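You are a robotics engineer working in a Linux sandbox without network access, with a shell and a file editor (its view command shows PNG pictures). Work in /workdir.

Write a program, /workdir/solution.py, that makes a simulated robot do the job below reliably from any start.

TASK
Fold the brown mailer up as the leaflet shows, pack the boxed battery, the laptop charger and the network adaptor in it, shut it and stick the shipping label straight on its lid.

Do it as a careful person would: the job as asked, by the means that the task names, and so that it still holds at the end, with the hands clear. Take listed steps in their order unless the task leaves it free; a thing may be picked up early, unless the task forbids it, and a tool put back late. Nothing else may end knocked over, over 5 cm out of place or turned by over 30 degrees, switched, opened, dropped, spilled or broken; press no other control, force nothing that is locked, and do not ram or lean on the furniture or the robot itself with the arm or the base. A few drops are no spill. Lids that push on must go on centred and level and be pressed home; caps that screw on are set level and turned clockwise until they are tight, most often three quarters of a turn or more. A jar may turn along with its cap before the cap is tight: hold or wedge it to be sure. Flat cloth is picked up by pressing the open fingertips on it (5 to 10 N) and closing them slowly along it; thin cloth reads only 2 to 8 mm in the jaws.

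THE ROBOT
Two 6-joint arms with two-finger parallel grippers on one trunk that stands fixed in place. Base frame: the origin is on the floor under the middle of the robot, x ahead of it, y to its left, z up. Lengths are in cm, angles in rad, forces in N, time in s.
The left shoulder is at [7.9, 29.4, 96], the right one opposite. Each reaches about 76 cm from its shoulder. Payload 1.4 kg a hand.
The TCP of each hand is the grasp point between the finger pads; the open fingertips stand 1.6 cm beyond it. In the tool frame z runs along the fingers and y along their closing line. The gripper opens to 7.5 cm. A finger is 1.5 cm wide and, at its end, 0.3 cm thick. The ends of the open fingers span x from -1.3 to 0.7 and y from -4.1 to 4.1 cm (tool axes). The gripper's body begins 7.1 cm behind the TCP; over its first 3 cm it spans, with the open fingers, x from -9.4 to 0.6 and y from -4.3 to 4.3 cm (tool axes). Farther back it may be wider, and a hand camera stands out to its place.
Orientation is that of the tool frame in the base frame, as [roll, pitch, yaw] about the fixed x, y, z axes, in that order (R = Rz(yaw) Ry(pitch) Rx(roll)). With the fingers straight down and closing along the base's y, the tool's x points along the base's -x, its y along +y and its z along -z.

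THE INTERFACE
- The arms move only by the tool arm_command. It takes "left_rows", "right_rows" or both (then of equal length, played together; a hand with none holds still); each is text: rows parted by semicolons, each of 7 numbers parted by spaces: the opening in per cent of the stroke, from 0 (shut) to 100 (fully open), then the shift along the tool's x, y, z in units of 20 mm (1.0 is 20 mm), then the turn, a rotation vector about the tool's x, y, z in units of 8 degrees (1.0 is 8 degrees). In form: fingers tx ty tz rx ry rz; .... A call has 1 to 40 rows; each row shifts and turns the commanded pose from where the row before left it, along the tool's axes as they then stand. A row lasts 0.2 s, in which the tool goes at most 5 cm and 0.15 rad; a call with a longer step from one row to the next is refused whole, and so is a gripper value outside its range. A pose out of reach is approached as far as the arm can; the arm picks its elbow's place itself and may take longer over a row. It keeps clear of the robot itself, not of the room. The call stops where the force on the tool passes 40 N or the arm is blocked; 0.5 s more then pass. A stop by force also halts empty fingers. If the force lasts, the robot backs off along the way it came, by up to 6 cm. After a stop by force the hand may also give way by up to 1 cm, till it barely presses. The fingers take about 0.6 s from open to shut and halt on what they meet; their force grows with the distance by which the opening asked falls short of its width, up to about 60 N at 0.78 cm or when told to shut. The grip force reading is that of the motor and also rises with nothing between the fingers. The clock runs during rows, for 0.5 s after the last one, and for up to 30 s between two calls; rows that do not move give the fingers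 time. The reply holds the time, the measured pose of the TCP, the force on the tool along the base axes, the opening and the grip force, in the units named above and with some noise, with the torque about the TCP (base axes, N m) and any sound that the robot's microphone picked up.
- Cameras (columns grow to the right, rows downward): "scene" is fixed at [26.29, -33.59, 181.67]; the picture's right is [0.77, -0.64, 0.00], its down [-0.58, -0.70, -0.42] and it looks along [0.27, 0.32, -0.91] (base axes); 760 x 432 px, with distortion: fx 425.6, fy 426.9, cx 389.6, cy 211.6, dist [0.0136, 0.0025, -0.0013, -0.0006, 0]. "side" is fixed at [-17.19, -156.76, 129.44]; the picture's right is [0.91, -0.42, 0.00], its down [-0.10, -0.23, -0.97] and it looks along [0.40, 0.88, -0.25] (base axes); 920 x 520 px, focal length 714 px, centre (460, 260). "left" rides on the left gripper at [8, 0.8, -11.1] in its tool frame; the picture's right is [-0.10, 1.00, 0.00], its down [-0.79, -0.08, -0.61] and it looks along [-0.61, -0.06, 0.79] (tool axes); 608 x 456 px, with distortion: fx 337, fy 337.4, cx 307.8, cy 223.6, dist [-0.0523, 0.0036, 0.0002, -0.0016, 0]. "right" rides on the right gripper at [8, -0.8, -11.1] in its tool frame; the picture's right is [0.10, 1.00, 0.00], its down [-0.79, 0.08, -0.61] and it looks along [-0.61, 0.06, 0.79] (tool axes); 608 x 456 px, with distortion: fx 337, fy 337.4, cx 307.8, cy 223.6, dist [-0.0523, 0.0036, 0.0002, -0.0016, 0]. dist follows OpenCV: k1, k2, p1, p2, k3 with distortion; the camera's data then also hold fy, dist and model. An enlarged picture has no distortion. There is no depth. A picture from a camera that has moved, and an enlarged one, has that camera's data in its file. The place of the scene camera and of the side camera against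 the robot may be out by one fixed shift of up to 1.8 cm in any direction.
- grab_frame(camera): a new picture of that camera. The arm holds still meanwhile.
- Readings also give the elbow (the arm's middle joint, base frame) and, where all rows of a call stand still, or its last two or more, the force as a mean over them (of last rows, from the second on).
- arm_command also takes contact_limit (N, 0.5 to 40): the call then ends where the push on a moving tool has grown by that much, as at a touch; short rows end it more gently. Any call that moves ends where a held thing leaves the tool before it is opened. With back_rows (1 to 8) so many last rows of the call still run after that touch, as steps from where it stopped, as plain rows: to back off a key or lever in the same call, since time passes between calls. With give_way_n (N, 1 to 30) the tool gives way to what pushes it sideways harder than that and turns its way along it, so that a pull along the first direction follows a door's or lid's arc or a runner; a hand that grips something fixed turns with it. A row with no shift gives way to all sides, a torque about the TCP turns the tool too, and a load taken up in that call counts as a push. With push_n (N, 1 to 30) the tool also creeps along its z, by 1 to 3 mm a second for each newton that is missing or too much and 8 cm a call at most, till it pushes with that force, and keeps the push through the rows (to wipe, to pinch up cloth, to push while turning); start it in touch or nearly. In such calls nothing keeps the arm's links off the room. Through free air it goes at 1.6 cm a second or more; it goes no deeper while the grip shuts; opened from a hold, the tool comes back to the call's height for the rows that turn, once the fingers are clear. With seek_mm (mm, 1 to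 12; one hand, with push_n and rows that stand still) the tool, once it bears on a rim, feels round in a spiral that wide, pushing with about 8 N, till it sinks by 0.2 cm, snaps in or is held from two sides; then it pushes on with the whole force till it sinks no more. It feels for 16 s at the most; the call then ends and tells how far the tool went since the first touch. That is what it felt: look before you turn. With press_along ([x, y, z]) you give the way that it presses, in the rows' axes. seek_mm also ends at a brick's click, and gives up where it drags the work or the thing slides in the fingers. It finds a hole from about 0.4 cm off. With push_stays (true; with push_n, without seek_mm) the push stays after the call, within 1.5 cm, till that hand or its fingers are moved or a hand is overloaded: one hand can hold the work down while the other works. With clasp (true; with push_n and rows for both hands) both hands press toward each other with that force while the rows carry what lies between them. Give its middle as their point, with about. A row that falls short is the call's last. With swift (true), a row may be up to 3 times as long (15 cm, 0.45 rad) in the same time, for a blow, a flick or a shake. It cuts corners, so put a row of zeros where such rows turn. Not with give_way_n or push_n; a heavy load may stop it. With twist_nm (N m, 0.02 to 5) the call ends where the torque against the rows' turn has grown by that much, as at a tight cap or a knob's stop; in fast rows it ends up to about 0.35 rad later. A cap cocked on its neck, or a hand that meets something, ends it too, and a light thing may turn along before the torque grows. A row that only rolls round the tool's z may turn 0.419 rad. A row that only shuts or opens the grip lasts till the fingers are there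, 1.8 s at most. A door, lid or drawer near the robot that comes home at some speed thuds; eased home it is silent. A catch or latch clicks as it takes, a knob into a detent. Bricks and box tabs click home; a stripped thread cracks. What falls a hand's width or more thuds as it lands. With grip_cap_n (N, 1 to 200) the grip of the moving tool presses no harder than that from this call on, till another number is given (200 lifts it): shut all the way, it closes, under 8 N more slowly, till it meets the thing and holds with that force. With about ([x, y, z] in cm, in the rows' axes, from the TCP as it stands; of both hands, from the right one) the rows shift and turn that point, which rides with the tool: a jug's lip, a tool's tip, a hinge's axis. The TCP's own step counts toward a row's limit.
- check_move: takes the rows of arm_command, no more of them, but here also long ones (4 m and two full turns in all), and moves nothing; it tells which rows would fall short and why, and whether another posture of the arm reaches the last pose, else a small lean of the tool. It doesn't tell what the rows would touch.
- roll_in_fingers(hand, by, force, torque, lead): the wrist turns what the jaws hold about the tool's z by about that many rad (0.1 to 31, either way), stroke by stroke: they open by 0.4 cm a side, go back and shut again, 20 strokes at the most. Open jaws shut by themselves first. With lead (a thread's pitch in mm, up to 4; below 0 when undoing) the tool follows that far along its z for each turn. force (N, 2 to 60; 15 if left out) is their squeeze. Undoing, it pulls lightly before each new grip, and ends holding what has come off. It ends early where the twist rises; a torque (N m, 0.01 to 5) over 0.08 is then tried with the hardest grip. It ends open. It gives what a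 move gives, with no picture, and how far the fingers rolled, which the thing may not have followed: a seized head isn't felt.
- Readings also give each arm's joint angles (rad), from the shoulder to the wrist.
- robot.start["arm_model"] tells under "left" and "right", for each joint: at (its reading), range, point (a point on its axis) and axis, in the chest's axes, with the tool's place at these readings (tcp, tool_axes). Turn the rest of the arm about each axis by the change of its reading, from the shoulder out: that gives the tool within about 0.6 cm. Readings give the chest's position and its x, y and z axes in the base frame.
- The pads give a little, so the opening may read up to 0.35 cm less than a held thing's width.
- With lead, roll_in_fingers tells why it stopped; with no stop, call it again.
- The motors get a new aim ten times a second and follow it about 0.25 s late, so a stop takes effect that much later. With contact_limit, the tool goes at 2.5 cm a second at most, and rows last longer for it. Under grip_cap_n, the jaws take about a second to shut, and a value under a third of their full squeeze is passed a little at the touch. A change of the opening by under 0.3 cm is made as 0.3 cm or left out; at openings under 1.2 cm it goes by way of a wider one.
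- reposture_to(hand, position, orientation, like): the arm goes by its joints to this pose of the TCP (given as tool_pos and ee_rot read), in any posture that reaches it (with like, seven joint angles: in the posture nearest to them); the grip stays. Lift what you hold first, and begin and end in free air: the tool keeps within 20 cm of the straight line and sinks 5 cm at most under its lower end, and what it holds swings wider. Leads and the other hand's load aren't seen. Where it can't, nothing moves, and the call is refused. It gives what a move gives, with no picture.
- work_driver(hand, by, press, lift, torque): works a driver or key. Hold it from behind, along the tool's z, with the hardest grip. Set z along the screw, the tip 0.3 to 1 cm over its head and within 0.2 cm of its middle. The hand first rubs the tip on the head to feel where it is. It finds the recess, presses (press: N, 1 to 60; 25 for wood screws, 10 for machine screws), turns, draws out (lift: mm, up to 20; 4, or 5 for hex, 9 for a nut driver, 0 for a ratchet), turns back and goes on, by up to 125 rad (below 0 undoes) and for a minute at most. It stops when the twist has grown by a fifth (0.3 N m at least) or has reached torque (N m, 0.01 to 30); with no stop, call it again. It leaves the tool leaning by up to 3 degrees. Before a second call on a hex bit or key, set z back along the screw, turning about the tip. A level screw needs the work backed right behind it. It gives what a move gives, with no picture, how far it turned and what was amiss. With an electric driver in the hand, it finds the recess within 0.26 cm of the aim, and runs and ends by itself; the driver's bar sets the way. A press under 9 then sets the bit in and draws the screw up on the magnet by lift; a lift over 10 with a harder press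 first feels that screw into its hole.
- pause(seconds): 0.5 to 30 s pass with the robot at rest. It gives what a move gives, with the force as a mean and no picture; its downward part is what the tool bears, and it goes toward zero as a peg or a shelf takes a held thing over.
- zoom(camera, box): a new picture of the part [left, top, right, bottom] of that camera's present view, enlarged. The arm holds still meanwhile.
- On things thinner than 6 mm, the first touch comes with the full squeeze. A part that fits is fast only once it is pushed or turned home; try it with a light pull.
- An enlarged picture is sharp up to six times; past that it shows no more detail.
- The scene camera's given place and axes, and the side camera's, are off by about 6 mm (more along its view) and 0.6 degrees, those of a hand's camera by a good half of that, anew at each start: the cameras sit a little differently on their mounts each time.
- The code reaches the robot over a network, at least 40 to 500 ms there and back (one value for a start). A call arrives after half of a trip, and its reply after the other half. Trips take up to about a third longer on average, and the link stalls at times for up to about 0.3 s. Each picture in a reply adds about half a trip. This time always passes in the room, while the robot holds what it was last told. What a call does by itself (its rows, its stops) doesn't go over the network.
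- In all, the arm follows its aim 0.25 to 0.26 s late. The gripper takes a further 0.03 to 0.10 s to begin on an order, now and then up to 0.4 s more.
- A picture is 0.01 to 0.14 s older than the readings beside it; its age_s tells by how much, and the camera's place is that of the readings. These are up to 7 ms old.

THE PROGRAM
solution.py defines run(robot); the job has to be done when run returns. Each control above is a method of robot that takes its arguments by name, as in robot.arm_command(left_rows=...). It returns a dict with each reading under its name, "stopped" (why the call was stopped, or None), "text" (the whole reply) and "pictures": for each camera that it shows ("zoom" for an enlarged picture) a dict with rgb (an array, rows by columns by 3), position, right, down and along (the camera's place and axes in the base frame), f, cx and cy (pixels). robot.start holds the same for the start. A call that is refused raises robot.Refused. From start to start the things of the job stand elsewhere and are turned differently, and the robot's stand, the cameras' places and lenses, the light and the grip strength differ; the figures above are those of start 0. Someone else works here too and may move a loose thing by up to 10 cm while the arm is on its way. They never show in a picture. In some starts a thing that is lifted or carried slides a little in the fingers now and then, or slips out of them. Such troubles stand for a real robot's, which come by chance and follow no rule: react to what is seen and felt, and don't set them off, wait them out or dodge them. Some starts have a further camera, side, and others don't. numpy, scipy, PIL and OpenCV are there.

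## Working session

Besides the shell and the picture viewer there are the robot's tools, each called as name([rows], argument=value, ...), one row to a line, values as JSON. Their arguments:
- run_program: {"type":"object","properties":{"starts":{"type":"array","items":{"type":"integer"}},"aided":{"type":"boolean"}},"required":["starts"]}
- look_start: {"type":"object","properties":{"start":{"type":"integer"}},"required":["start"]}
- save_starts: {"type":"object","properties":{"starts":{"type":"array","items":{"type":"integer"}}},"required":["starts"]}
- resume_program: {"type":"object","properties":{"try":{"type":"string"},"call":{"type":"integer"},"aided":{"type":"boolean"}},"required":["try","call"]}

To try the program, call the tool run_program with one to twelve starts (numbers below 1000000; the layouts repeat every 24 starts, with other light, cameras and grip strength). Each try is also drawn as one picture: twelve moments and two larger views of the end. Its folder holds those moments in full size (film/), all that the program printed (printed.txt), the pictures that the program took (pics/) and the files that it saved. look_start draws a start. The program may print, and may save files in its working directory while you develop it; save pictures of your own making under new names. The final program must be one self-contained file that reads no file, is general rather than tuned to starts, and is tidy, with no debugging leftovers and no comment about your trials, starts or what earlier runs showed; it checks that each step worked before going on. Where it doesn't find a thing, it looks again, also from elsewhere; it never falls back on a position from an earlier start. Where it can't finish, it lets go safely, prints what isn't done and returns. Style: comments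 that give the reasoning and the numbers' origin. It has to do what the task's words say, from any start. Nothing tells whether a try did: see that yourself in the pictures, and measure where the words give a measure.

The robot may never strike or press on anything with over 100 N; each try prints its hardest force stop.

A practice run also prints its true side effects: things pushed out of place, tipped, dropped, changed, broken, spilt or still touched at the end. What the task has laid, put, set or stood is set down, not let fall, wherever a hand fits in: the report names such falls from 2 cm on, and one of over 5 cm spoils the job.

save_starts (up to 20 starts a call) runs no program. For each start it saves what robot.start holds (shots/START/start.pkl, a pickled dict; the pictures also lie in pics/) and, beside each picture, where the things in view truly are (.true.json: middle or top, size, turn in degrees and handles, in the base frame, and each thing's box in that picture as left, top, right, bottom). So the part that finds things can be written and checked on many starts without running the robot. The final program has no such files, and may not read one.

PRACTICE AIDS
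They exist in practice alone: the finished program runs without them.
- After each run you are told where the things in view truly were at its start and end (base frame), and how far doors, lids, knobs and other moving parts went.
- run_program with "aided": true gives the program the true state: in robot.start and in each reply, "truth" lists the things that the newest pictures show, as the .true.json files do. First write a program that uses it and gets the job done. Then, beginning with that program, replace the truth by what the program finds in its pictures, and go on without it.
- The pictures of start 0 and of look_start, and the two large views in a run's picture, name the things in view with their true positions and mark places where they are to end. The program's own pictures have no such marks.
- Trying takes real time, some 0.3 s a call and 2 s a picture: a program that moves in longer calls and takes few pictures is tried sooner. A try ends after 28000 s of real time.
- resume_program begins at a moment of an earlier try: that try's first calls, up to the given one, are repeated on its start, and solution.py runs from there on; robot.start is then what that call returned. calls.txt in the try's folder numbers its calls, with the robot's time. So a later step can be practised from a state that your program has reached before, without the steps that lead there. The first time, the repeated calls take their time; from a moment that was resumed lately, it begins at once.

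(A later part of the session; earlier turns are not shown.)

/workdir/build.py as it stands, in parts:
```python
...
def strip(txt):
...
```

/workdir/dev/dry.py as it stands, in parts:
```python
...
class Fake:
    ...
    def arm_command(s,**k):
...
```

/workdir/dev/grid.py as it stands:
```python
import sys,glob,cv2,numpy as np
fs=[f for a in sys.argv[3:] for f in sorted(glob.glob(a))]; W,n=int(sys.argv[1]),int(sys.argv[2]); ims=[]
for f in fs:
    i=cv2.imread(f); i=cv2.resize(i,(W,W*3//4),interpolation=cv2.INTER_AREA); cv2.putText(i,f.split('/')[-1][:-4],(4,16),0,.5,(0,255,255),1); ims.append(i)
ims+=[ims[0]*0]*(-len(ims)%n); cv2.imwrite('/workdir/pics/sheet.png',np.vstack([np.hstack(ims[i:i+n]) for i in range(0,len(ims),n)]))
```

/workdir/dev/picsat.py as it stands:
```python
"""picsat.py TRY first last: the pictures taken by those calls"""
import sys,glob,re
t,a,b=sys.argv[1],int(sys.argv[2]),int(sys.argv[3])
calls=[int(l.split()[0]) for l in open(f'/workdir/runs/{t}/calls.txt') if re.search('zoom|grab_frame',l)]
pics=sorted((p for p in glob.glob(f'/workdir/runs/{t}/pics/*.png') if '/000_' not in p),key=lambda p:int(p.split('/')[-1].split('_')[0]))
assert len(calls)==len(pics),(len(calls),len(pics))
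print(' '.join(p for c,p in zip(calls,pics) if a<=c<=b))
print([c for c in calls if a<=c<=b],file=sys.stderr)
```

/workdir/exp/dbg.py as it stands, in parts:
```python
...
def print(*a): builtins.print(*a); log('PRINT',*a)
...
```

```bash
cd /workdir; cat src/65_pack.py; ls runs/173_start137/pics | tail -120 | tr '\n' ' '
```

```text
# ---------------------------------------------------------------------------
# Packing
# ---------------------------------------------------------------------------
LID_BACK = Fold("lid", "lid", (7, 20.2, 0.55), {0: (-46, 52, 63)}, -24, UPRIGHT)
# Where each item is let go in the mailer's frame (x, y, z, turn): the battery fills the bottom, and the charger
# and the adaptor lie side by side on it. Beside the battery the fingers touch the walls before it is quite down.
BERTHS = {"battery": (0, 0, 0.8, 0), "charger": (-2.6, 0.2, 2.1, 0), "adaptor": (5.3, 0.4, 2.1, 90)}


def lean_lid_back(cell, hand, count):
    pinch(hand.other)
    first = LID_BACK.pose(cell.angles["lid"] + 15)
    hand.go(shifted(first, (5, -5, 2)), 0)
    hand.move([first])
    hand.move(LID_BACK.sweep((cell.angles["lid"] + 15, 0), (cell.angles["lid"], 0), (-30, 1), (-48 - 8 * count, 1.2)), 8)
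    cell.arms.wait(3)
    say(hand, "apex")
    hand.move(LID_BACK.sweep((-48, 1), (-5, 0)), 12)
    cell.angles["lid"] = -20
    hand.leave((5, -6, 2))


def open_wide(cell):
    """The upright lid would be in the way of a hand that reaches into the box."""
    hand = Hand(cell, "right")
    make_room(cell, [("left", on_front_wall(88)), ("right", LID_BACK.pose(-48)), ("right", LID_BACK.pose(15))]
              + [(side, tool((0, 0, 2), (-15, 0, 90))) for side in SIDES], "left")
    until(cell, "open the lid", lambda: cell.angles["back"] + cell.angles["lid"] < 79,
          lambda n: lean_lid_back(cell, hand, n), lambda: inspect(cell, ["back", "lid"]))
    unpinch(cell)
    cell.needs = []


def berth(cell, name, turn=0):
    x, y, z, yaw = BERTHS[name]
    return cell.B @ flat_pose(x, y, rad(yaw + turn), z)


def way_in(cell, name, T):
    """The best hand, grasp and goal for an item that lies at T; None if no grasp suits both places."""
    best = (-np.inf, None)
    for (worth, side, G), turn in itertools.product(pick_options(cell, name, T), (0, 180)):
        goal = berth(cell, name, turn)
        # Inside the box the fingers have no room to spare, so the pose is rated from higher up.
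        rate = cell.rater(side, ITEM_SIZES[name][1] / STROKE, [name])
        margin = min(rate([shifted(goal @ G, UP * 3), shifted(goal @ G, UP * 9)]) + 1, 15 * solve_arm(side, goal @ G)[1])
        if margin > 1.1 and min(margin, 2) + worth > best[0]:
            best = (min(margin, 2) + worth, (side, G, goal))
    return best[1]


def lower_in(cell, name, side, G, goal):
    """Aim a held item at its berth and bring it down there; tells whether it got there, and else lifts it out again."""
    # The lid leans back, so the way in is straight down from just above the walls.
    arms, up = cell.arms, UP * (9.8 - BERTHS[name][2])
    cell.go(side, shifted(goal @ G, up), margin=1.5, speed=14, load=as_load(name, G))
    push = arms.settle(side, carrying=True) * (1, 1, 0)
    # The lid's wings come down on the battery unless it lies within 0.8 cm of the middle.
    views = views_of_load(cell, side, (12, -20, 30))
    held = find_load(views, name, arms.at(side) @ inv(G))
    audit_item(cell, "load", views, name, arms.at(side) @ inv(G), held)
    T = goal @ inv(held) @ arms.at(side)
    arms.move(side, [(shifted(T, up), push)] * 2 + [(shifted(T, UP * 3), push)], 4, carrying=True)
    push = arms.settle(side, carrying=True) * (1, 1, 0) if arms.lag(side)[2] > -1.2 else push
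    arms.move(side, [(T, push)] * 2, 4, carrying=True)
    if arms.lag(side)[2] < -0.7:
        arms.move(side, [(T, push - 5 * UP)] * 3, 4, carrying=True)  # the fingers rub on the walls
    say(Hand(cell, side), "down")
    if arms.width(side) < 1:
        raise Trouble("the %s has slipped out of the fingers" % name)
    # Caught on a wall or on the charger, it would stop at least 2.3 cm short.
    if arms.lag(side)[2] > -1.6:
        return True
    arms.move(side, [shifted(T, up)], 5, carrying=True)
    return False


def put_in(cell, name):
    way = way_in(cell, name, cell.items[name])
    if way is None:
        # From another place, or with the other hand, it will go in.
        return put_aside(cell, name, Floor(cell, [(block(46, 36, 1), cell.B)]), cell.B, lambda spot: way_in(cell, name, spot))
    side, G, goal = way
    pick_up(cell, name, side, G)
    if not any(lower_in(cell, name, side, G, goal) for _ in range(3)):
        raise Trouble("the %s did not go in" % name)
    let_go(cell, side, (ITEM_SIZES[name][1] + (0.35 if name == "battery" else 0.6)) / STROKE)
    cell.packed.append(name)
    cell.go_home(side)


def pack(cell, name):
    def attempt(_):
        locate(cell, name)
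        if np.all(np.abs(level(inv(cell.B) @ cell.items[name])[:2]) < (8, 3)):
            # It has slipped into the box, or was let go there after some trouble.
            del cell.items[name]
            cell.packed.append(name)
        else:
            put_in(cell, name)

    until(cell, "pack the " + name, lambda: name in cell.packed, attempt, lambda: inspect(cell, []), 8)
716_right.json 716_right.png 720_right.json 720_right.png 726_zoom.json 726_zoom.png 729_left.json 729_left.png 733_right.json 733_right.png 735_zoom.json 735_zoom.png 738_scene.json 738_scene.png 739_zoom.json 739_zoom.png 740_zoom.json 740_zoom.png 743_scene.json 743_scene.png 746_left.json 746_left.png 751_left.json 751_left.png 759_zoom.json 759_zoom.png 762_right.json 762_right.png 771_zoom.json 771_zoom.png 772_zoom.json 772_zoom.png 775_left.json 775_left.png 780_left.json 780_left.png 791_zoom.json 791_zoom.png 794_left.json 794_left.png 798_right.json 798_right.png 800_zoom.json 800_zoom.png 801_zoom.json 801_zoom.png 804_left.json 804_left.png 809_left.json 809_left.png 819_zoom.json 819_zoom.png 822_left.json 822_left.png 826_right.json 826_right.png 828_zoom.json 828_zoom.png 829_zoom.json 829_zoom.png 832_left.json 832_left.png 837_left.json 837_left.png 848_zoom.json 848_zoom.png 851_left.json 851_left.png 855_right.json 855_right.png 857_zoom.json 857_zoom.png 858_zoom.json 858_zoom.png 861_left.json 861_left.png 866_left.json 866_left.png 876_zoom.json 876_zoom.png 879_left.json 879_left.png 883_right.json 883_right.png 885_zoom.json 885_zoom.png 886_zoom.json 886_zoom.png 889_left.json 889_left.png 895_left.json 895_left.png 902_zoom.json 902_zoom.png 905_right.json 905_right.png 914_zoom.json 914_zoom.png 915_zoom.json 915_zoom.png 918_right.json 918_right.png 923_right.json 923_right.png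 928_zoom.json 928_zoom.png 931_left.json 931_left.png 940_zoom.json 940_zoom.png 948_zoom.json 948_zoom.png 951_zoom.json 951_zoom.png 956_zoom.json 956_zoom.png 959_left.json 959_left.png 963_right.json 963_right.png 
```

```bash
cd /workdir; sed -n 770,793p runs/173_start137/calls.txt | tr '\n' ';'; echo; sed -n 884,903p runs/173_start137/calls.txt | tr '\n' ';'; echo; sed -n 205,228p runs/173_start137/calls.txt | tr '\n' ';'; python3 dev/grid.py 500 3 runs/173_start137/pics/{772_zoom,775_left,780_left,809_left,866_left,895_left}.png
```

```text
770 1731.4 s grab_frame;771 1733.1 s arm_command;772 1734.1 s arm_command;773 1735.1 s arm_command;774 1736.1 s pause;775 1736.2 s grab_frame;776 1737.9 s arm_command;777 1742.9 s arm_command;778 1744.1 s arm_command;779 1746.5 s arm_command;780 1751.4 s arm_command;781 1752.2 s reposture_to;782 1753.0 s reposture_to;783 1754.2 s arm_command;784 1755.5 s arm_command;785 1755.5 s zoom;786 1759.3 s arm_command;787 1760.4 s pause;788 1760.5 s grab_frame;789 1764.0 s arm_command;790 1767.4 s arm_command;791 1768.5 s pause;792 1768.6 s grab_frame;793 1772.1 s arm_command;
884 1939.5 s arm_command;885 1941.3 s arm_command;886 1941.4 s zoom;887 1944.9 s arm_command;888 1946.3 s arm_command;889 1947.7 s arm_command;890 1953.1 s arm_command;891 1953.2 s zoom;892 1957.5 s arm_command;893 1958.6 s pause;894 1958.7 s grab_frame;895 1962.8 s arm_command;896 1966.2 s arm_command;897 1967.3 s pause;898 1967.4 s grab_frame;899 1970.9 s arm_command;900 1978.5 s arm_command;901 1980.0 s arm_command;902 1981.6 s arm_command;903 1983.6 s arm_command;
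205 437.0 s arm_command;206 438.0 s arm_command;207 439.4 s arm_command;208 441.8 s arm_command;209 443.8 s arm_command;210 445.8 s arm_command;211 448.6 s arm_command;212 453.2 s arm_command;213 459.9 s arm_command;214 459.9 s zoom;215 466.8 s arm_command;216 474.2 s arm_command;217 475.4 s arm_command;218 476.4 s arm_command;219 477.4 s arm_command;220 478.4 s arm_command;221 479.4 s arm_command;222 481.0 s arm_command;223 482.2 s arm_command;224 482.9 s reposture_to;225 483.7 s reposture_to;226 484.5 s arm_command;227 486.9 s arm_command;228 490.8 s arm_command;
```

View /workdir/pics/sheet.png

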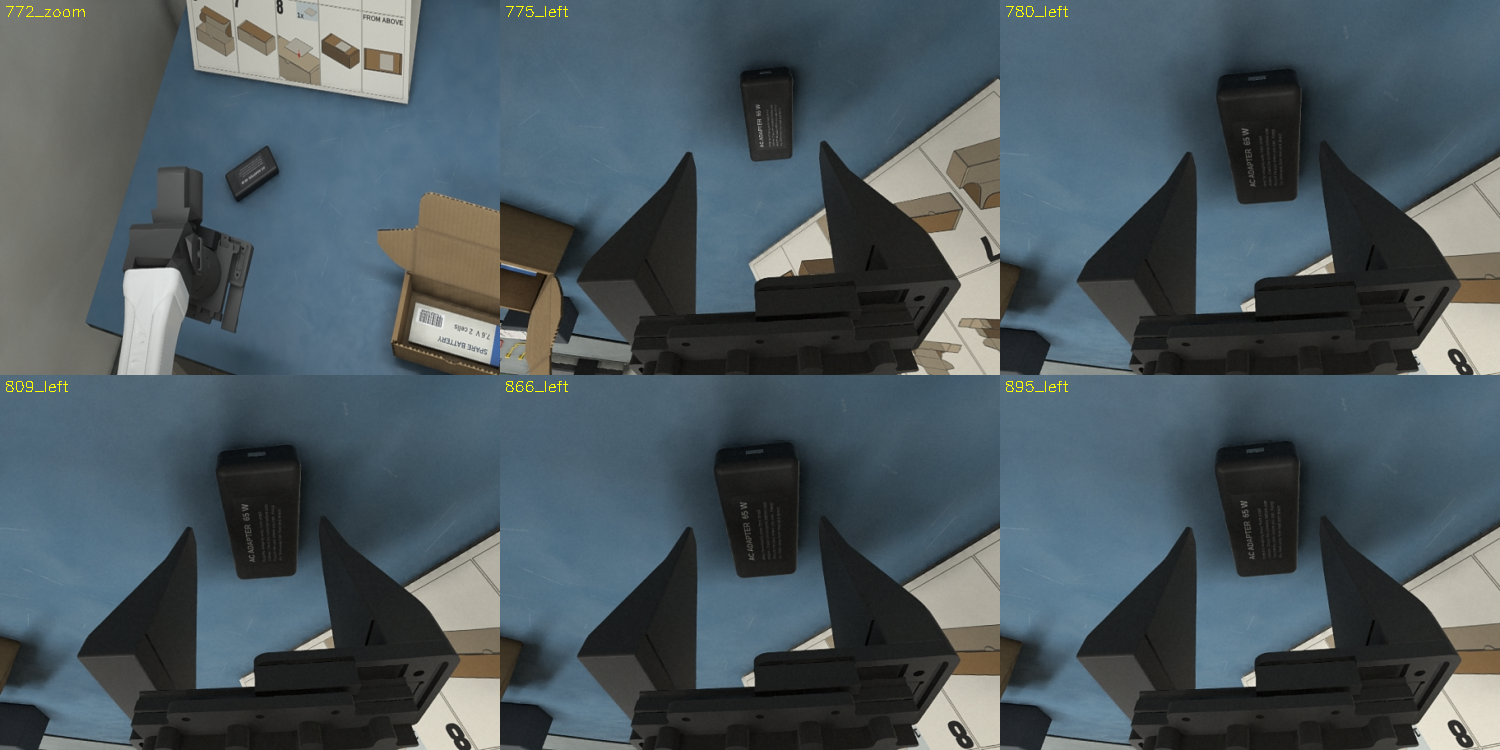

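```bash
cd /workdir; python3 dev/picsat.py 173_start137 640 700; sed -n 640,690p runs/173_start137/calls.txt | tr '\n' ';'
```

```text
/workdir/runs/173_start137/pics/701_right.png /workdir/runs/173_start137/pics/705_zoom.png /workdir/runs/173_start137/pics/713_zoom.png /workdir/runs/173_start137/pics/716_right.png /workdir/runs/173_start137/pics/720_right.png /workdir/runs/173_start137/pics/726_zoom.png /workdir/runs/173_start137/pics/729_left.png /workdir/runs/173_start137/pics/733_right.png /workdir/runs/173_start137/pics/735_zoom.png /workdir/runs/173_start137/pics/738_scene.png /workdir/runs/173_start137/pics/739_zoom.png /workdir/runs/173_start137/pics/740_zoom.png /workdir/runs/173_start137/pics/743_scene.png /workdir/runs/173_start137/pics/746_left.png /workdir/runs/173_start137/pics/751_left.png /workdir/runs/173_start137/pics/759_zoom.png
640 1484.0 s pause;641 1484.0 s grab_frame;642 1488.2 s arm_command;643 1494.7 s arm_command;644 1496.5 s arm_command;645 1496.5 s zoom;646 1501.1 s arm_command;647 1502.3 s arm_command;648 1506.1 s arm_command;649 1509.7 s pause;650 1512.1 s arm_command;651 1513.7 s arm_command;652 1517.1 s arm_command;653 1517.2 s zoom;654 1520.9 s arm_command;655 1522.0 s pause;656 1522.1 s grab_frame;657 1525.0 s arm_command;658 1526.1 s pause;659 1526.2 s grab_frame;660 1529.3 s arm_command;661 1531.9 s arm_command;662 1533.3 s arm_command;663 1534.7 s arm_command;664 1540.1 s arm_command;665 1540.2 s zoom;666 1544.0 s arm_command;667 1545.1 s pause;668 1545.2 s grab_frame;669 1548.7 s arm_command;670 1552.1 s arm_command;671 1553.2 s pause;672 1553.2 s grab_frame;673 1556.8 s arm_command;674 1557.4 s zoom;675 1558.7 s arm_command;676 1559.9 s arm_command;677 1560.0 s grab_frame;678 1560.2 s zoom;679 1560.5 s zoom;680 1563.3 s arm_command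;681 1566.0 s arm_command;682 1566.1 s grab_frame;683 1570.5 s arm_command;684 1571.6 s pause;685 1571.7 s grab_frame;686 1573.4 s arm_command;687 1574.4 s arm_command;688 1575.4 s arm_command;689 1576.5 s pause;690 1576.6 s grab_frame;[641, 645, 653, 656, 659, 665, 668, 672, 674, 677, 678, 679, 682, 685, 690, 698]
```

```bash
cd /workdir; python3 dev/picsat.py 173_start137 700 730 | tr ' ' '\n' | sed 's/.*pics.//' | tr '\n' ' '; sed -n 705,730p runs/173_start137/calls.txt | tr '\n' ';'
cat > solution.py <<'E'
def run(robot):
    print(robot.start["text"])
    z = "0 0 0 0 0 0 0"
    print(robot.arm_command(left_rows=";".join([z]*7))["text"])
    print(robot.arm_command(left_rows=";".join(["0 0 0 -0.15 0 0 0"]*2+[z]*5))["text"])
E
```

```text
762_right.png 771_zoom.png 772_zoom.png 775_left.png 780_left.png 791_zoom.png 705 1619.2 s arm_command;706 1620.8 s arm_command;707 1622.6 s arm_command;708 1624.6 s arm_command;709 1629.4 s arm_command;710 1629.5 s zoom;711 1630.2 s zoom;712 1634.4 s arm_command;713 1635.5 s pause;714 1635.5 s grab_frame;715 1637.2 s arm_command;716 1638.2 s arm_command;717 1639.2 s arm_command;718 1640.3 s pause;719 1640.4 s grab_frame;720 1642.1 s arm_command;721 1647.0 s arm_command;722 1648.2 s arm_command;723 1650.6 s arm_command;724 1655.6 s arm_command;725 1656.4 s reposture_to;726 1657.2 s reposture_to;727 1658.4 s arm_command;728 1659.6 s arm_command;729 1659.7 s zoom;730 1663.4 s arm_command;[701, 710, 711, 714, 719, 729]
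```

resume_program(try="173_start137", call=721, aided=true)

```text
start 137: the program ran to its end; ended at 1651 s after 2 calls; force stops 1, the hardest at 40 N; side effects: sp charger is still touched; picture: runs/174_start137/film.png
truly, at the start (base frame, cm): brown mailer middle [46.3, 11.0, 74.1], turned -131.0 degrees; boxed battery middle [56.3, 42.3, 74.8], turned -80.0 degrees; brown mailer inside top [46.6, 10.7, 74.3], turned -131.0 degrees; laptop charger middle [40.1, 38.3, 75.1], turned 157.0 degrees; network adaptor middle [35.0, -16.1, 74.8], turned -124.0 degrees; shipping label middle [44.5, -29.2, 81.5], turned -65.0 degrees; brown mailer right inner wall middle [32.0, -5.5, 74.1], turned to 0.0 degrees (shut 90.0, open 0.0); brown mailer right wall top middle [34.5, -2.6, 74.1], turned to 0.0 degrees (shut 90.0, open 0.0); brown mailer right outer wall middle [37.1, 0.4, 74.1], turned to -0.0 degrees (shut 90.0, open 0.0); brown mailer right back ear middle [44.7, -3.7, 74.1], turned to 0.0 degrees (shut 90.0, open 0.0); brown mailer front wall middle [39.9, 16.6, 74.1], turned to -0.0 degrees (shut 90.0, open 0.0); brown mailer right front ear middle [32.0, 7.3, 74.1], turned to -0.0 degrees (shut 90.0, open 0.0); brown mailer left front ear middle [48.0, 25.6, 74.1], turned to -0.0 degrees (shut 90.0, open 0.0); brown mailer right lid wing middle [51.2, -9.0, 74.1], turned to 0.0 degrees (shut 90.0, open 0.0); label feeder middle [48.6, -27.3, 77.7], turned -65.0 degrees; brown mailer left outer wall middle [55.5, 21.5, 74.1], turned to -0.0 degrees (shut 90.0, open 0.0)
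truly, at the end (base frame, cm): brown mailer middle [39.9, 1.3, 74.1], turned -89.0 degrees; boxed battery middle [40.0, 1.5, 75.1], turned 92.0 degrees; brown mailer inside top [40.3, 1.3, 74.3], turned -89.0 degrees; laptop charger middle [53.4, 44.6, 75.1], turned 136.0 degrees; network adaptor middle [32.7, -33.2, 74.8], turned -89.0 degrees; shipping label middle [44.5, -29.2, 81.5], turned -65.0 degrees; leaflet middle [78.9, 41.5, 87.3], turned -83.0 degrees; label feeder middle [48.6, -27.3, 77.7], turned -65.0 degrees; brown mailer left lid wing middle [46.2, 13.4, 85.8], turned to 0.0 degrees (shut 90.0, open 0.0); brown mailer right wall top middle [40.1, -8.7, 81.5], turned to 89.4 degrees (shut 90.0, open 0.0); brown mailer right lid wing middle [46.8, -10.4, 85.8], turned to 0.3 degrees (shut 90.0, open 0.0); brown mailer left back ear middle [42.4, 11.4, 77.7], turned to 89.4 degrees (shut 90.0, open 0.0); brown mailer right front ear middle [37.3, -8.7, 77.7], turned to 89.4 degrees (shut 90.0, open 0.0); brown mailer left outer wall middle [39.6, 11.7, 77.8], turned to 89.6 degrees (shut 90.0, open 0.0); brown mailer left wall top middle [39.6, 11.4, 81.5], turned to 90.4 degrees (shut 90.0, open 0.0); brown mailer right outer wall middle [40.1, -9.0, 77.8], turned to 89.6 degrees (shut 90.0, open 0.0)
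truly, parts that move: brown mailer right inner wall turns from 90 (shut) to 0 (open) degrees: 0 at the start, -0.4 to 111.6 on the way, 90 at the end; brown mailer right wall top turns from 90 (shut) to 0 (open) degrees: 0 at the start, -0.6 to 91.2 on the way, 89.4 at the end; brown mailer right outer wall turns from 90 (shut) to 0 (open) degrees: -0 at the start, -0 to 90.3 on the way, 89.6 at the end; brown mailer right back ear turns from 90 (shut) to 0 (open) degrees: 0 at the start, -29.6 to 168.3 on the way, 89.4 at the end; brown mailer front wall turns from 90 (shut) to 0 (open) degrees: -0 at the start, -0 to 140.6 on the way, 88.9 at the end; brown mailer right front ear turns from 90 (shut) to 0 (open) degrees: -0 at the start, -8.3 to 152.7 on the way, 89.4 at the end; brown mailer left front ear turns from 90 (shut) to 0 (open) degrees: -0 at the start, -8.3 to 148.9 on the way, 89.4 at the end; brown mailer right lid wing turns from 90 (shut) to 0 (open) degrees: 0 at the start, -0.5 to 1.6 on the way, 0.3 at the end
pper_width: 0.0
left_grip_force: 38.7
left_joint angles: [-0.272, 1.393, 0.0, 0.344, 1.372, 1.384, -1.045]
left_elbow: [32.99, 37.49, 100.72]
right_tool_pos: [26.92, -35.88, 97.32]
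right_ee_rot: [-3.109, 0.236, -3.114]
right_contact_force: [0.4, 0.7, -1.8]
right_mean force: [-0.06, -0.01, -0.54]
right_ft_torque: [-0.03, -0.02, 0.03]
right_gripper_width: 0.0
right_grip_force: 35.1
right_joint angles: [-0.244, -0.269, 0.0, 2.07, 1.105, 1.539, -0.265]
right_elbow: [1.2, -28.79, 121.52]
left joints allow a turn about the tool's z of: [0.873, 0.0]
chest position: [-0.01, 0.0, 95.99]
chest axes: [[1.0, 0.0, 0.0002], [0.0, 1.0, 0.0001], [-0.0002, -0.0001, 1.0]]
stops so far: 1, the hardest at 40 N
clock: 1649.0
left_tool_pos: [55.68, 44.51, 78.05]
left_ee_rot: [-3.077, 0.178, 2.372]
left_contact_force: [6.6, 1.1, 5.7]
left_mean force: [6.2, 1.16, 6.34]
left_ft_torque: [0.0, 0.01, 0.0]
left_gripper_width: 0.0
left_grip_force: 38.4
left_joint angles: [-0.272, 1.393, 0.0, 0.346, 1.37, 1.384, -1.045]
left_elbow: [32.99, 37.49, 100.72]
right_tool_pos: [26.92, -35.88, 97.32]
right_ee_rot: [-3.109, 0.236, -3.114]
right_contact_force: [-0.4, -0.5, -0.7]
right_mean force: [0.03, -0.16, -0.66]
right_ft_torque: [-0.01, -0.01, 0.01]
right_gripper_width: 0.0
right_grip_force: 35.7
right_joint angles: [-0.244, -0.269, 0.0, 2.07, 1.105, 1.539, -0.265]
right_elbow: [1.2, -28.79, 121.52]
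left joints allow a turn about the tool's z of: [0.873, 0.0]
chest position: [-0.01, 0.0, 95.99]
chest axes: [[1.0, 0.0, 0.0001], [0.0, 1.0, 0.0001], [-0.0001, -0.0001, 1.0]]
stops so far: 1, the hardest at 40 N
clock: 1651.0
left_tool_pos: [55.14, 44.36, 78.02]
left_ee_rot: [-3.056, 0.166, 2.374]
left_contact_force: [-5.7, -2.8, 4.9]
left_mean force: [-6.09, -2.68, 4.69]
left_ft_torque: [0.12, -0.18, 0.0]
left_gripper_width: 0.0
left_grip_force: 38.2
left_joint angles: [-0.272, 1.407, 0.0, 0.318, 1.408, 1.384, -1.047]
left_elbow: [33.0, 37.5, 100.31]
right_tool_pos: [26.92, -35.88, 97.33]
right_ee_rot: [-3.109, 0.236, -3.114]
right_contact_force: [0.0, 0.0, -0.4]
right_mean force: [-0.13, -0.02, -0.65]
right_ft_torque: [-0.05, -0.02, 0.0]
right_gripper_width: 0.0
right_grip_force: 35.2
right_joint angles: [-0.244, -0.269, 0.0, 2.07, 1.105, 1.539, -0.265]
right_elbow: [1.2, -28.79, 121.52]
left joints allow a turn about the tool's z of: [0.873, 0.0]
chest position: [0.0, 0.0, 95.99]
chest axes: [[1.0, 0.0, 0.0001], [0.0, 1.0, 0.0001], [-0.0001, -0.0001, 1.0]]
stops so far: 1, the hardest at 40 N
```

```bash
cd /workdir; cp old/solution_173.py solution.py; cat runs/174_start137/printed.txt | head -8; cat > /tmp/h.py <<'E'
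import json,numpy as np,cv2
from PIL import Image
def load(n):
    j=json.load(open(f'/workdir/runs/173_start137/pics/{n}.json')); im=np.array(Image.open(f'/workdir/runs/173_start137/pics/{n}.png').convert('L'),np.float32); return j,im
def warp(j,im,z):
    xs,ys=np.meshgrid(np.arange(46,64,.05),np.arange(36,54,.05)); P=np.stack([xs,ys,np.full_like(xs,z)],-1).reshape(-1,3)
    R=np.array([j['right'],j['down'],j['along']]); C=(P-j['position'])@R.T
    K=np.array([[j['f'],0,j['cx']],[0,j.get('fy',j['f']),j['cy']],[0,0,1.]])
    uv=cv2.projectPoints(C,np.zeros(3),np.zeros(3),K,np.array(j['dist'],float))[0].reshape(*xs.shape,2).astype(np.float32)
    return cv2.remap(im,uv[...,0],uv[...,1],cv2.INTER_LINEAR)
for a,b in (('775_left','780_left'),('804_left','809_left'),('889_left','895_left')):
    A,B=load(a),load(b); print(A[0]['position'],B[0]['position'])
    for z in np.arange(74,79.1,.5):
        wa,wb=warp(*A,z),warp(*B,z)
        out=[]
        for w in (wa,wb):
            m=cv2.morphologyEx((w<45).astype(np.uint8),cv2.MORPH_CLOSE,np.ones((15,15))); n,l,st,c=cv2.connectedComponentsWithStats(m)
            k=min(range(1,n),key=lambda k:np.hypot(*(c[k]-(170,170)))+(999 if st[k,4]<3000 else 0)); r=cv2.minAreaRect(np.argwhere(l==k)[:,::-1].astype(np.float32))
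            out.append((np.round(np.array(r[0])*.05+(46,36),1),np.round(sorted(np.array(r[1])*.05),2)))
        print(z,out)
E
python3 /tmp/h.py; grep -n ITEM_SIZES src/20_mailer.py src/25_body.py src/28_vision.py | head -3
```

```text
clock: 1647.0
left_tool_pos: [55.67, 44.51, 78.05]
left_ee_rot: [-3.077, 0.178, 2.372]
left_contact_force: [6.5, 1.3, 6.1]
left_mean force: [1.8, 0.4, 3.01]
left_ft_torque: [-0.03, 0.02, 0.01]
left_gripper_width: 0.0
left_grip_force: 38.7
[43.73, 54.93, 97.02] [47.81, 52.87, 88.48]
74.0 [(array([53.3, 43.1]), array([ 5.59, 11.17])), (array([56.7, 42.8]), array([ 9.8 , 14.78]))]
74.5 [(array([53.1, 43.3]), array([ 5.44, 10.96])), (array([56.7, 43.1]), array([ 9.53, 14.86]))]
75.0 [(array([52.9, 43.6]), array([ 5.35, 10.69])), (array([56.7, 43.4]), array([ 9.26, 14.97]))]
75.5 [(array([52.7, 43.8]), array([ 5.23, 10.47])), (array([56.8, 43.7]), array([ 8.97, 15.03]))]
76.0 [(array([52.5, 44.1]), array([ 5.09, 10.22])), (array([56.7, 44. ]), array([ 8.67, 15.13]))]
76.5 [(array([52.2, 44.4]), array([4.95, 9.97])), (array([57.2, 46.9]), array([12.73, 15.33]))]
77.0 [(array([52. , 44.6]), array([4.85, 9.71])), (array([56.9, 47.3]), array([12.68, 15.  ]))]
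77.5 [(array([51.8, 44.9]), array([4.7 , 9.48])), (array([56.6, 47.6]), array([12.6, 14.6]))]
78.0 [(array([51.6, 45.1]), array([4.6 , 9.26])), (array([56.6, 47.7]), array([12.5 , 14.65]))]
78.5 [(array([51.4, 45.4]), array([4.45, 9.02])), (array([56.6, 47.7]), array([12.45, 14.7 ]))]
79.0 [(array([51.2, 45.6]), array([4.38, 8.73])), (array([56.5, 45. ]), array([14.8 , 17.95]))]
[43.75, 54.84, 97.34] [47.63, 52.81, 88.48]
74.0 [(array([53.2, 43.1]), array([ 5.42, 11.  ])), (array([56.7, 42.7]), array([ 9.89, 14.87]))]
74.5 [(array([53. , 43.3]), array([ 5.3 , 10.78])), (array([56.7, 43. ]), array([ 9.6 , 14.99]))]
75.0 [(array([52.8, 43.5]), array([ 5.16, 10.54])), (array([56.7, 43.3]), array([ 9.35, 15.07]))]
75.5 [(array([52.6, 43.8]), array([ 5.06, 10.29])), (array([56.7, 43.6]), array([ 9.05, 15.18]))]
76.0 [(array([52.4, 44. ]), array([ 4.95, 10.08])), (array([56.7, 43.9]), array([ 8.74, 15.24]))]
76.5 [(array([52.2, 44.3]), array([4.81, 9.83])), (array([57.1, 46.8]), array([12.85, 15.45]))]
77.0 [(array([52. , 44.5]), array([4.7 , 9.58])), (array([56.8, 47.2]), array([12.83, 15.12]))]
77.5 [(array([51.8, 44.8]), array([4.6 , 9.37])), (array([56.6, 47.6]), array([12.75, 14.7 ]))]
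78.0 [(array([51.6, 45. ]), array([4.45, 9.16])), (array([56.6, 47.6]), array([12.6, 14.8]))]
78.5 [(array([51.4, 45.3]), array([4.38, 8.87])), (array([56.5, 47.6]), array([12.6 , 14.85]))]
79.0 [(array([51.2, 45.5]), array([4.24, 8.66])), (array([56.5, 45. ]), array([14.95, 17.95]))]
[43.61, 54.7, 97.43] [47.75, 52.79, 88.58]
74.0 [(array([53.2, 43.1]), array([ 5.52, 11.24])), (array([56.7, 42.6]), array([ 9.64, 14.88]))]
74.5 [(array([52.9, 43.3]), array([ 5.37, 11.06])), (array([56.7, 42.9]), array([ 9.38, 14.97]))]
75.0 [(array([52.8, 43.6]), array([ 5.3 , 10.78])), (array([56.7, 43.2]), array([ 9.1 , 15.04]))]
75.5 [(array([52.6, 43.8]), array([ 5.16, 10.54])), (array([56.7, 43.5]), array([ 8.82, 15.14]))]
76.0 [(array([52.4, 44.1]), array([ 5.06, 10.29])), (array([56.7, 43.8]), array([ 8.54, 15.2 ]))]
76.5 [(array([52.2, 44.3]), array([ 4.91, 10.04])), (array([57.1, 46.9]), array([12.89, 15.38]))]
77.0 [(array([52. , 44.6]), array([4.81, 9.79])), (array([56.8, 47.2]), array([12.83, 15.11]))]
77.5 [(array([51.7, 44.8]), array([4.66, 9.64])), (array([56.6, 47.6]), array([12.7, 14.7]))]
78.0 [(array([51.6, 45.1]), array([4.56, 9.3 ])), (array([56.6, 47.6]), array([12.65, 14.75]))]
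78.5 [(array([51.3, 45.3]), array([4.45, 9.09])), (array([56.6, 45.7]), array([ 7.15, 15.39]))]
79.0 [(array([51.1, 45.6]), array([4.31, 8.84])), (array([56.5, 45. ]), array([14.9 , 17.95]))]
src/20_mailer.py:71:ITEM_SIZES = {"battery": (16.4, 5.6, 1.7), "charger": (9.2, 4.4, 2.3), "adaptor": (6.6, 2.6, 1.6)}
src/20_mailer.py:72:ITEM_SLABS = {name: block(*size) for name, size in ITEM_SIZES.items()}
src/20_mailer.py:80:    return [(ITEM_SLABS[name], T @ pose(p=UP * ITEM_SIZES[name][2] / 2))]
```

```bash
cd /workdir; grep -h "grip [bca]" runs/1[5-7]*/log.txt | sed 's/ F.*w/ w/' | awk '{$1=$1};1' | python3 -c "
import sys,re
L=[]
for l in sys.stdin:
    v=re.findall(r'-?\d+\.\d*',l); L.append((float(v[5]),l.strip()))
L.sort(); print(len(L)); [print(l) for _,l in L[:14]]; import numpy as np; print(np.percentile([a for a,_ in L],[5,25,50,75,95]))"; cat src/50_hand.py | sed -n 1,169p
```

```text
209
grip adaptor r [38.8 13.8 1. ] lag [ 0.1 -0.4 -0.3] w2.52
grip adaptor r [43. 9.4 1. ] lag [ 0.1 -0.3 -0.3] w2.51
grip charger l [48.9 -9. 1. ] lag [-0. -0. -0.3] w4.38
grip adaptor r [38.9 9.8 0.9] lag [-0.1 -0.2 -0.2] w2.54
grip adaptor r [44.2 -1.9 0.9] lag [-0.1 -0.2 -0.2] w2.50
grip adaptor r [44.5 -7.7 0.9] lag [-0.1 -0. -0.2] w2.55
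grip adaptor r [52. -1.5 0.9] lag [-0.2 0.1 -0.2] w2.51
grip battery l [ 32.8 -11.4 0.9] lag [ 0. -0.1 -0.2] w5.57
grip battery l [33.6 -2.2 0.9] lag [ 0.1 -0.1 -0.2] w5.55
grip battery l [34.8 9.3 0.9] lag [-0. -0.2 -0.2] w5.59
grip battery l [40.1 9.4 0.9] lag [ 0. -0.2 -0.2] w5.58
grip battery l [45. -2.6 0.9] lag [ 0.1 -0.2 -0.2] w5.56
grip battery l [51.7 8.6 0.9] lag [-0.1 -0.2 -0.2] w5.57
grip adaptor l [-32.3 -14.6 0.8] lag [ 0.1 -0. -0.1] w2.57
[-0.2 -0.1  0.   0.1  0.2]


# ---------------------------------------------------------------------------
# Working at the mailer. It is symmetric, so every move is written for the
# right hand in the mailer's frame and is mirrored for the left one. The leans
# come from a search for the most room between hand, panels and joint limits.
# ---------------------------------------------------------------------------
MIRROR, FLIP = np.diag([-1.0, 1, 1, 1]), np.diag([1.0, -1, 1, 1])
X, Y = np.eye(3)[:2]
UPRIGHT = {"front": 89, "back": 89}


def axes(tx, ty, az):
    """A lean: the fingers point down, swung tx degrees toward +X and ty toward +Y;
    the camera stands toward the front (az = 0), the right (90) or the left (-90)."""
    return rot([rad(ty), -rad(tx), 0]) @ frame(-UP, [math.sin(rad(az)), -math.cos(rad(az)), 0])


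def tool(point, lean, tip=TIP):
    """The tool's pose that brings a point of it, by default the fingertips, to a point."""
    R = axes(*lean) if np.ndim(lean) == 1 else lean
    return pose(R, point - R @ tip)


def one_finger(point, lean, opening, toward):
    """The same for the pad of the finger that stands toward a direction."""
    return tool(point, lean, TIP + Y * opening * STROKE / 2 * np.sign(tool(point, lean)[:3, 1] @ toward))


def on_panel(name, point, angles):
    return apply(panel_frames(angles)[name], point)


def mirror(side, T):
    return T if side == "right" else MIRROR @ T @ FLIP


class Hand:
    def __init__(self, cell, side):
        self.cell, self.arms, self.side = cell, cell.arms, side

    @property
    def other(self):
        return Hand(self.cell, OTHER[self.side])

    @property
    def aim(self):
        return mirror(self.side, inv(self.cell.B) @ self.arms.aim[self.side])

    @property
    def at(self):
        return mirror(self.side, inv(self.cell.B) @ self.arms.at(self.side))

    def lag(self, tip=TIP):
        return apply(self.aim, tip) - apply(self.at, tip)

    def own(self, part):
        return self.side + " " + part

    def placed(self, waypoint):
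        if not isinstance(waypoint, tuple):
            return self.cell.B @ mirror(self.side, waypoint)
        T, push, *opening = waypoint
        if push is not None:
            push = np.reshape(push, (-1, 3))
            push = push * (1 if self.side == "right" else np.array([[-1, 1, 1], [1, -1, -1]])[:len(push)])
            push = (push @ self.cell.B[:3, :3].T).ravel()
        return (self.placed(T), push, *opening)

    def move(self, waypoints, speed=15, opening=None, **options):
        self.arms.move(self.side, [self.placed(w) for w in waypoints], speed, opening, **options)

    def check_reach(self, T):
        if solve_arm(self.side, self.placed(T))[1] < 0:
            self.cell.needs.append((self.side, T))  # the next try begins by making room for it
            raise Trouble("the %s hand can't reach its work" % self.side)

    def go(self, T, opening, **options):
        self.check_reach(T)
        self.cell.go(self.side, self.placed(T), opening, **options)

    def set_opening(self, opening, rows=3, **options):
        self.arms.set_opening(self.side, opening, rows, **options)

    def draw_off(self, step, speed=12):
        """Take the push off, then step away."""
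        self.move([self.aim, shifted(self.aim, step)], speed)

    def leave(self, step):
        self.draw_off(step)
        self.cell.go_home(self.side)

    def press(self, T, force, opening=0, above=UP * 4):
        """Hold the card down on the table with the fingertips."""
        if self.arms.push[self.side].any():
            # A mailer that would tip up is not let go just because the fingers stand a little off.
            if np.linalg.norm(self.aim - T) < (3 if self.cell.lid_lies_flat() else 0.4):
                return
            self.draw_off(UP * 4)
        self.go(shifted(T, above), opening, margin=1.5)
        self.move([shifted(T, UP * 1.2), T, (T, -force * UP)], 6)


class Fold:
    """Turning a crease with fingertips that bear on one point of a panel beyond it. The moment (N cm) is what
    the crease resists with at a right angle. Card springs back to about 0.57 of the angle it was bent to."""

    def __init__(self, crease, panel, point, leans, moment, rest=(), tip=TIP):
        self.crease, self.panel, self.point, self.leans, self.tip = crease, panel, point, leans, tip
        self.rest = dict(rest)
        _, pivot, axis, _ = PANELS[crease]
        self.force = moment / abs(np.cross([*axis, 0], np.subtract(point, [*pivot, 0]))[2])

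    def frame(self, angle):
        return panel_frames({**self.rest, self.crease: angle})[self.panel]

    def pose(self, angle):
        point = apply(self.frame(angle), self.point)
        point[2] = max(point[2], 0.25)
        return tool(point, between(angle, list(self.leans), list(self.leans.values())), self.tip)

    def at(self, angle, effort):
        return self.pose(angle), self.frame(angle)[:3, 2] * self.force * effort

    def sweep(self, *marks):
        """Waypoints every 6 degrees through marks of (angle, share of the moment)."""
        return [self.at(*mark) for a, b in zip(marks, marks[1:])
                for mark in np.linspace(a, b, int(abs(b[0] - a[0]) / 6) + 2)]

    def lead(self, hand, first, last, efforts, most=14):
        """A sweep in stages, each of which adds to the push what the hand lagged behind in the one before."""
        extra = np.zeros(3)

        def pushed(angle):
            T, push = self.at(angle, np.interp(angle, *efforts))
            push = push + self.frame(angle)[:3, :3] @ extra
            return T, push * min(1, most / np.linalg.norm(push))

        stages = np.linspace(first, last, math.ceil(abs(last - first) / 15) + 1)
        for a, b in zip(stages, stages[1:]):
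            for attempt in range(3):
                hand.move([pushed(c) for c in (np.linspace(a, b, 4)[1:] if attempt == 0 else [b])], 8)
                lag = hand.lag(self.tip) @ self.frame(b)[:3, :3]
                extra += 2 * (lag - np.clip(lag, -0.15, 0.15))
                if np.linalg.norm(lag) < 0.6:
                    break


def until(cell, what, done, attempt, look, tries=3):
    """Do a step, look at what came of it, and do it again if need be."""
    for count in range(tries):
        try:
            if count and cell.needs:
                make_room(cell, cell.needs)
            attempt(count)
        except Trouble as trouble:
            cell.recover(trouble)
            inspect(cell, ["front", "back", "lid"])
        look()
        if done():
            return
        print("Still to do: %s." % what)
    raise Trouble("could not " + what)


def fold_until(cell, what, least, others, attempt):
    """The same for a step that has to leave some creases at no less than some angles, and may move others."""
    until(cell, what, lambda: all(cell.angles[name] >= angle for name, angle in least.items()), attempt,
          lambda: inspect(cell, [*least, *others]), 4)
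```

```bash
cd /workdir; for s in 17 41 89; do d=$(ls -d runs/*_start$s | sort -t/ -k2 -n | tail -1); echo "## $d"; [ -f $d/log.txt ] && sed -n '/== ready/,/== walls/p' $d/log.txt | grep -E "place|slide|slipped|again|==" | cut -c1-140 | head -30; done
```

```text
## runs/144_start17
== ready n61 t108 p22 cpu5 46.8 9.9 -132 
   place 46.8 9.9 -132 -> 40.5 17.5 -68 2.5
   place 46.8 9.9 -132 -> 40.5 17.5 -68 2.5
   place 46.8 9.9 -132 -> 40.5 17.5 -68 2.5
   place 46.8 9.9 -132 -> 40.5 17.5 -68 2.5
   place 46.8 9.9 -132 -> 40.5 17.5 -68 2.5
   slide 24 24 3.1
   place 44.1 12.9 -85 -> 40.5 17.5 -68 2.5
   slide 10 10 3.2
   place 43.7 14.5 -83 -> 40.5 17.5 -68 2.5
   slide 8 8 3.1
   place 43.3 15.9 -80 -> 40.5 17.5 -68 2.5
   slide 6 6 3.1
   place 42.8 16.7 -78 -> 40.5 17.5 -68 2.5
   slide 5 5 3.1
   place 42.6 16.7 -77 -> 40.5 17.5 -68 2.5
   slide 5 5 3.1
   place 42.4 16.6 -76 -> 40.5 17.5 -68 2.5
   slide 5 5 3.1
   place 42.3 16.5 -76 -> 40.5 17.5 -68 2.5
   slide 5 5 3.1
   place 42.3 16.5 -76 -> 40.5 17.5 -68 2.5
   slide 5 5 3.1
   place 42.3 16.5 -76 -> 40.5 17.5 -68 2.5
   slide 5 5 3.1
   place 42.2 16.6 -75 -> 40.5 17.5 -68 2.5
   slide 4 4 3.1
   place 42.2 16.6 -75 -> 40.5 17.5 -68 2.5
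   slide 4 4 3.1
## runs/153_start41
== ready n60 t122 p21 cpu6 47.0 10.1 -132 
   place 47.0 10.1 -132 -> 42.0 5.0 -96 2.4
   place 47.0 10.1 -132 -> 42.0 5.0 -96 2.4
   again a finger has come down on the charger
   place 47.4 10.2 -132 -> 42.0 5.0 -96 2.4
   place 47.4 10.2 -132 -> 42.0 5.0 -96 2.4
   place 47.4 10.2 -132 -> 42.0 5.0 -96 2.4
   place 47.4 10.2 -132 -> 42.0 5.0 -96 2.4
   again stopped in row 4 (left hand): the held thing left the tool; the commanded pose is now the measured one
   place 47.5 10.2 -132 -> 42.0 5.0 -96 2.4
   slide 13 13 13.8 [array([-14.9,  -5.6]), array([14.9,  5.6])]
== walls n222 t538 p51 cpu30 40.8 5.8 -100 
## runs/155_start89
```

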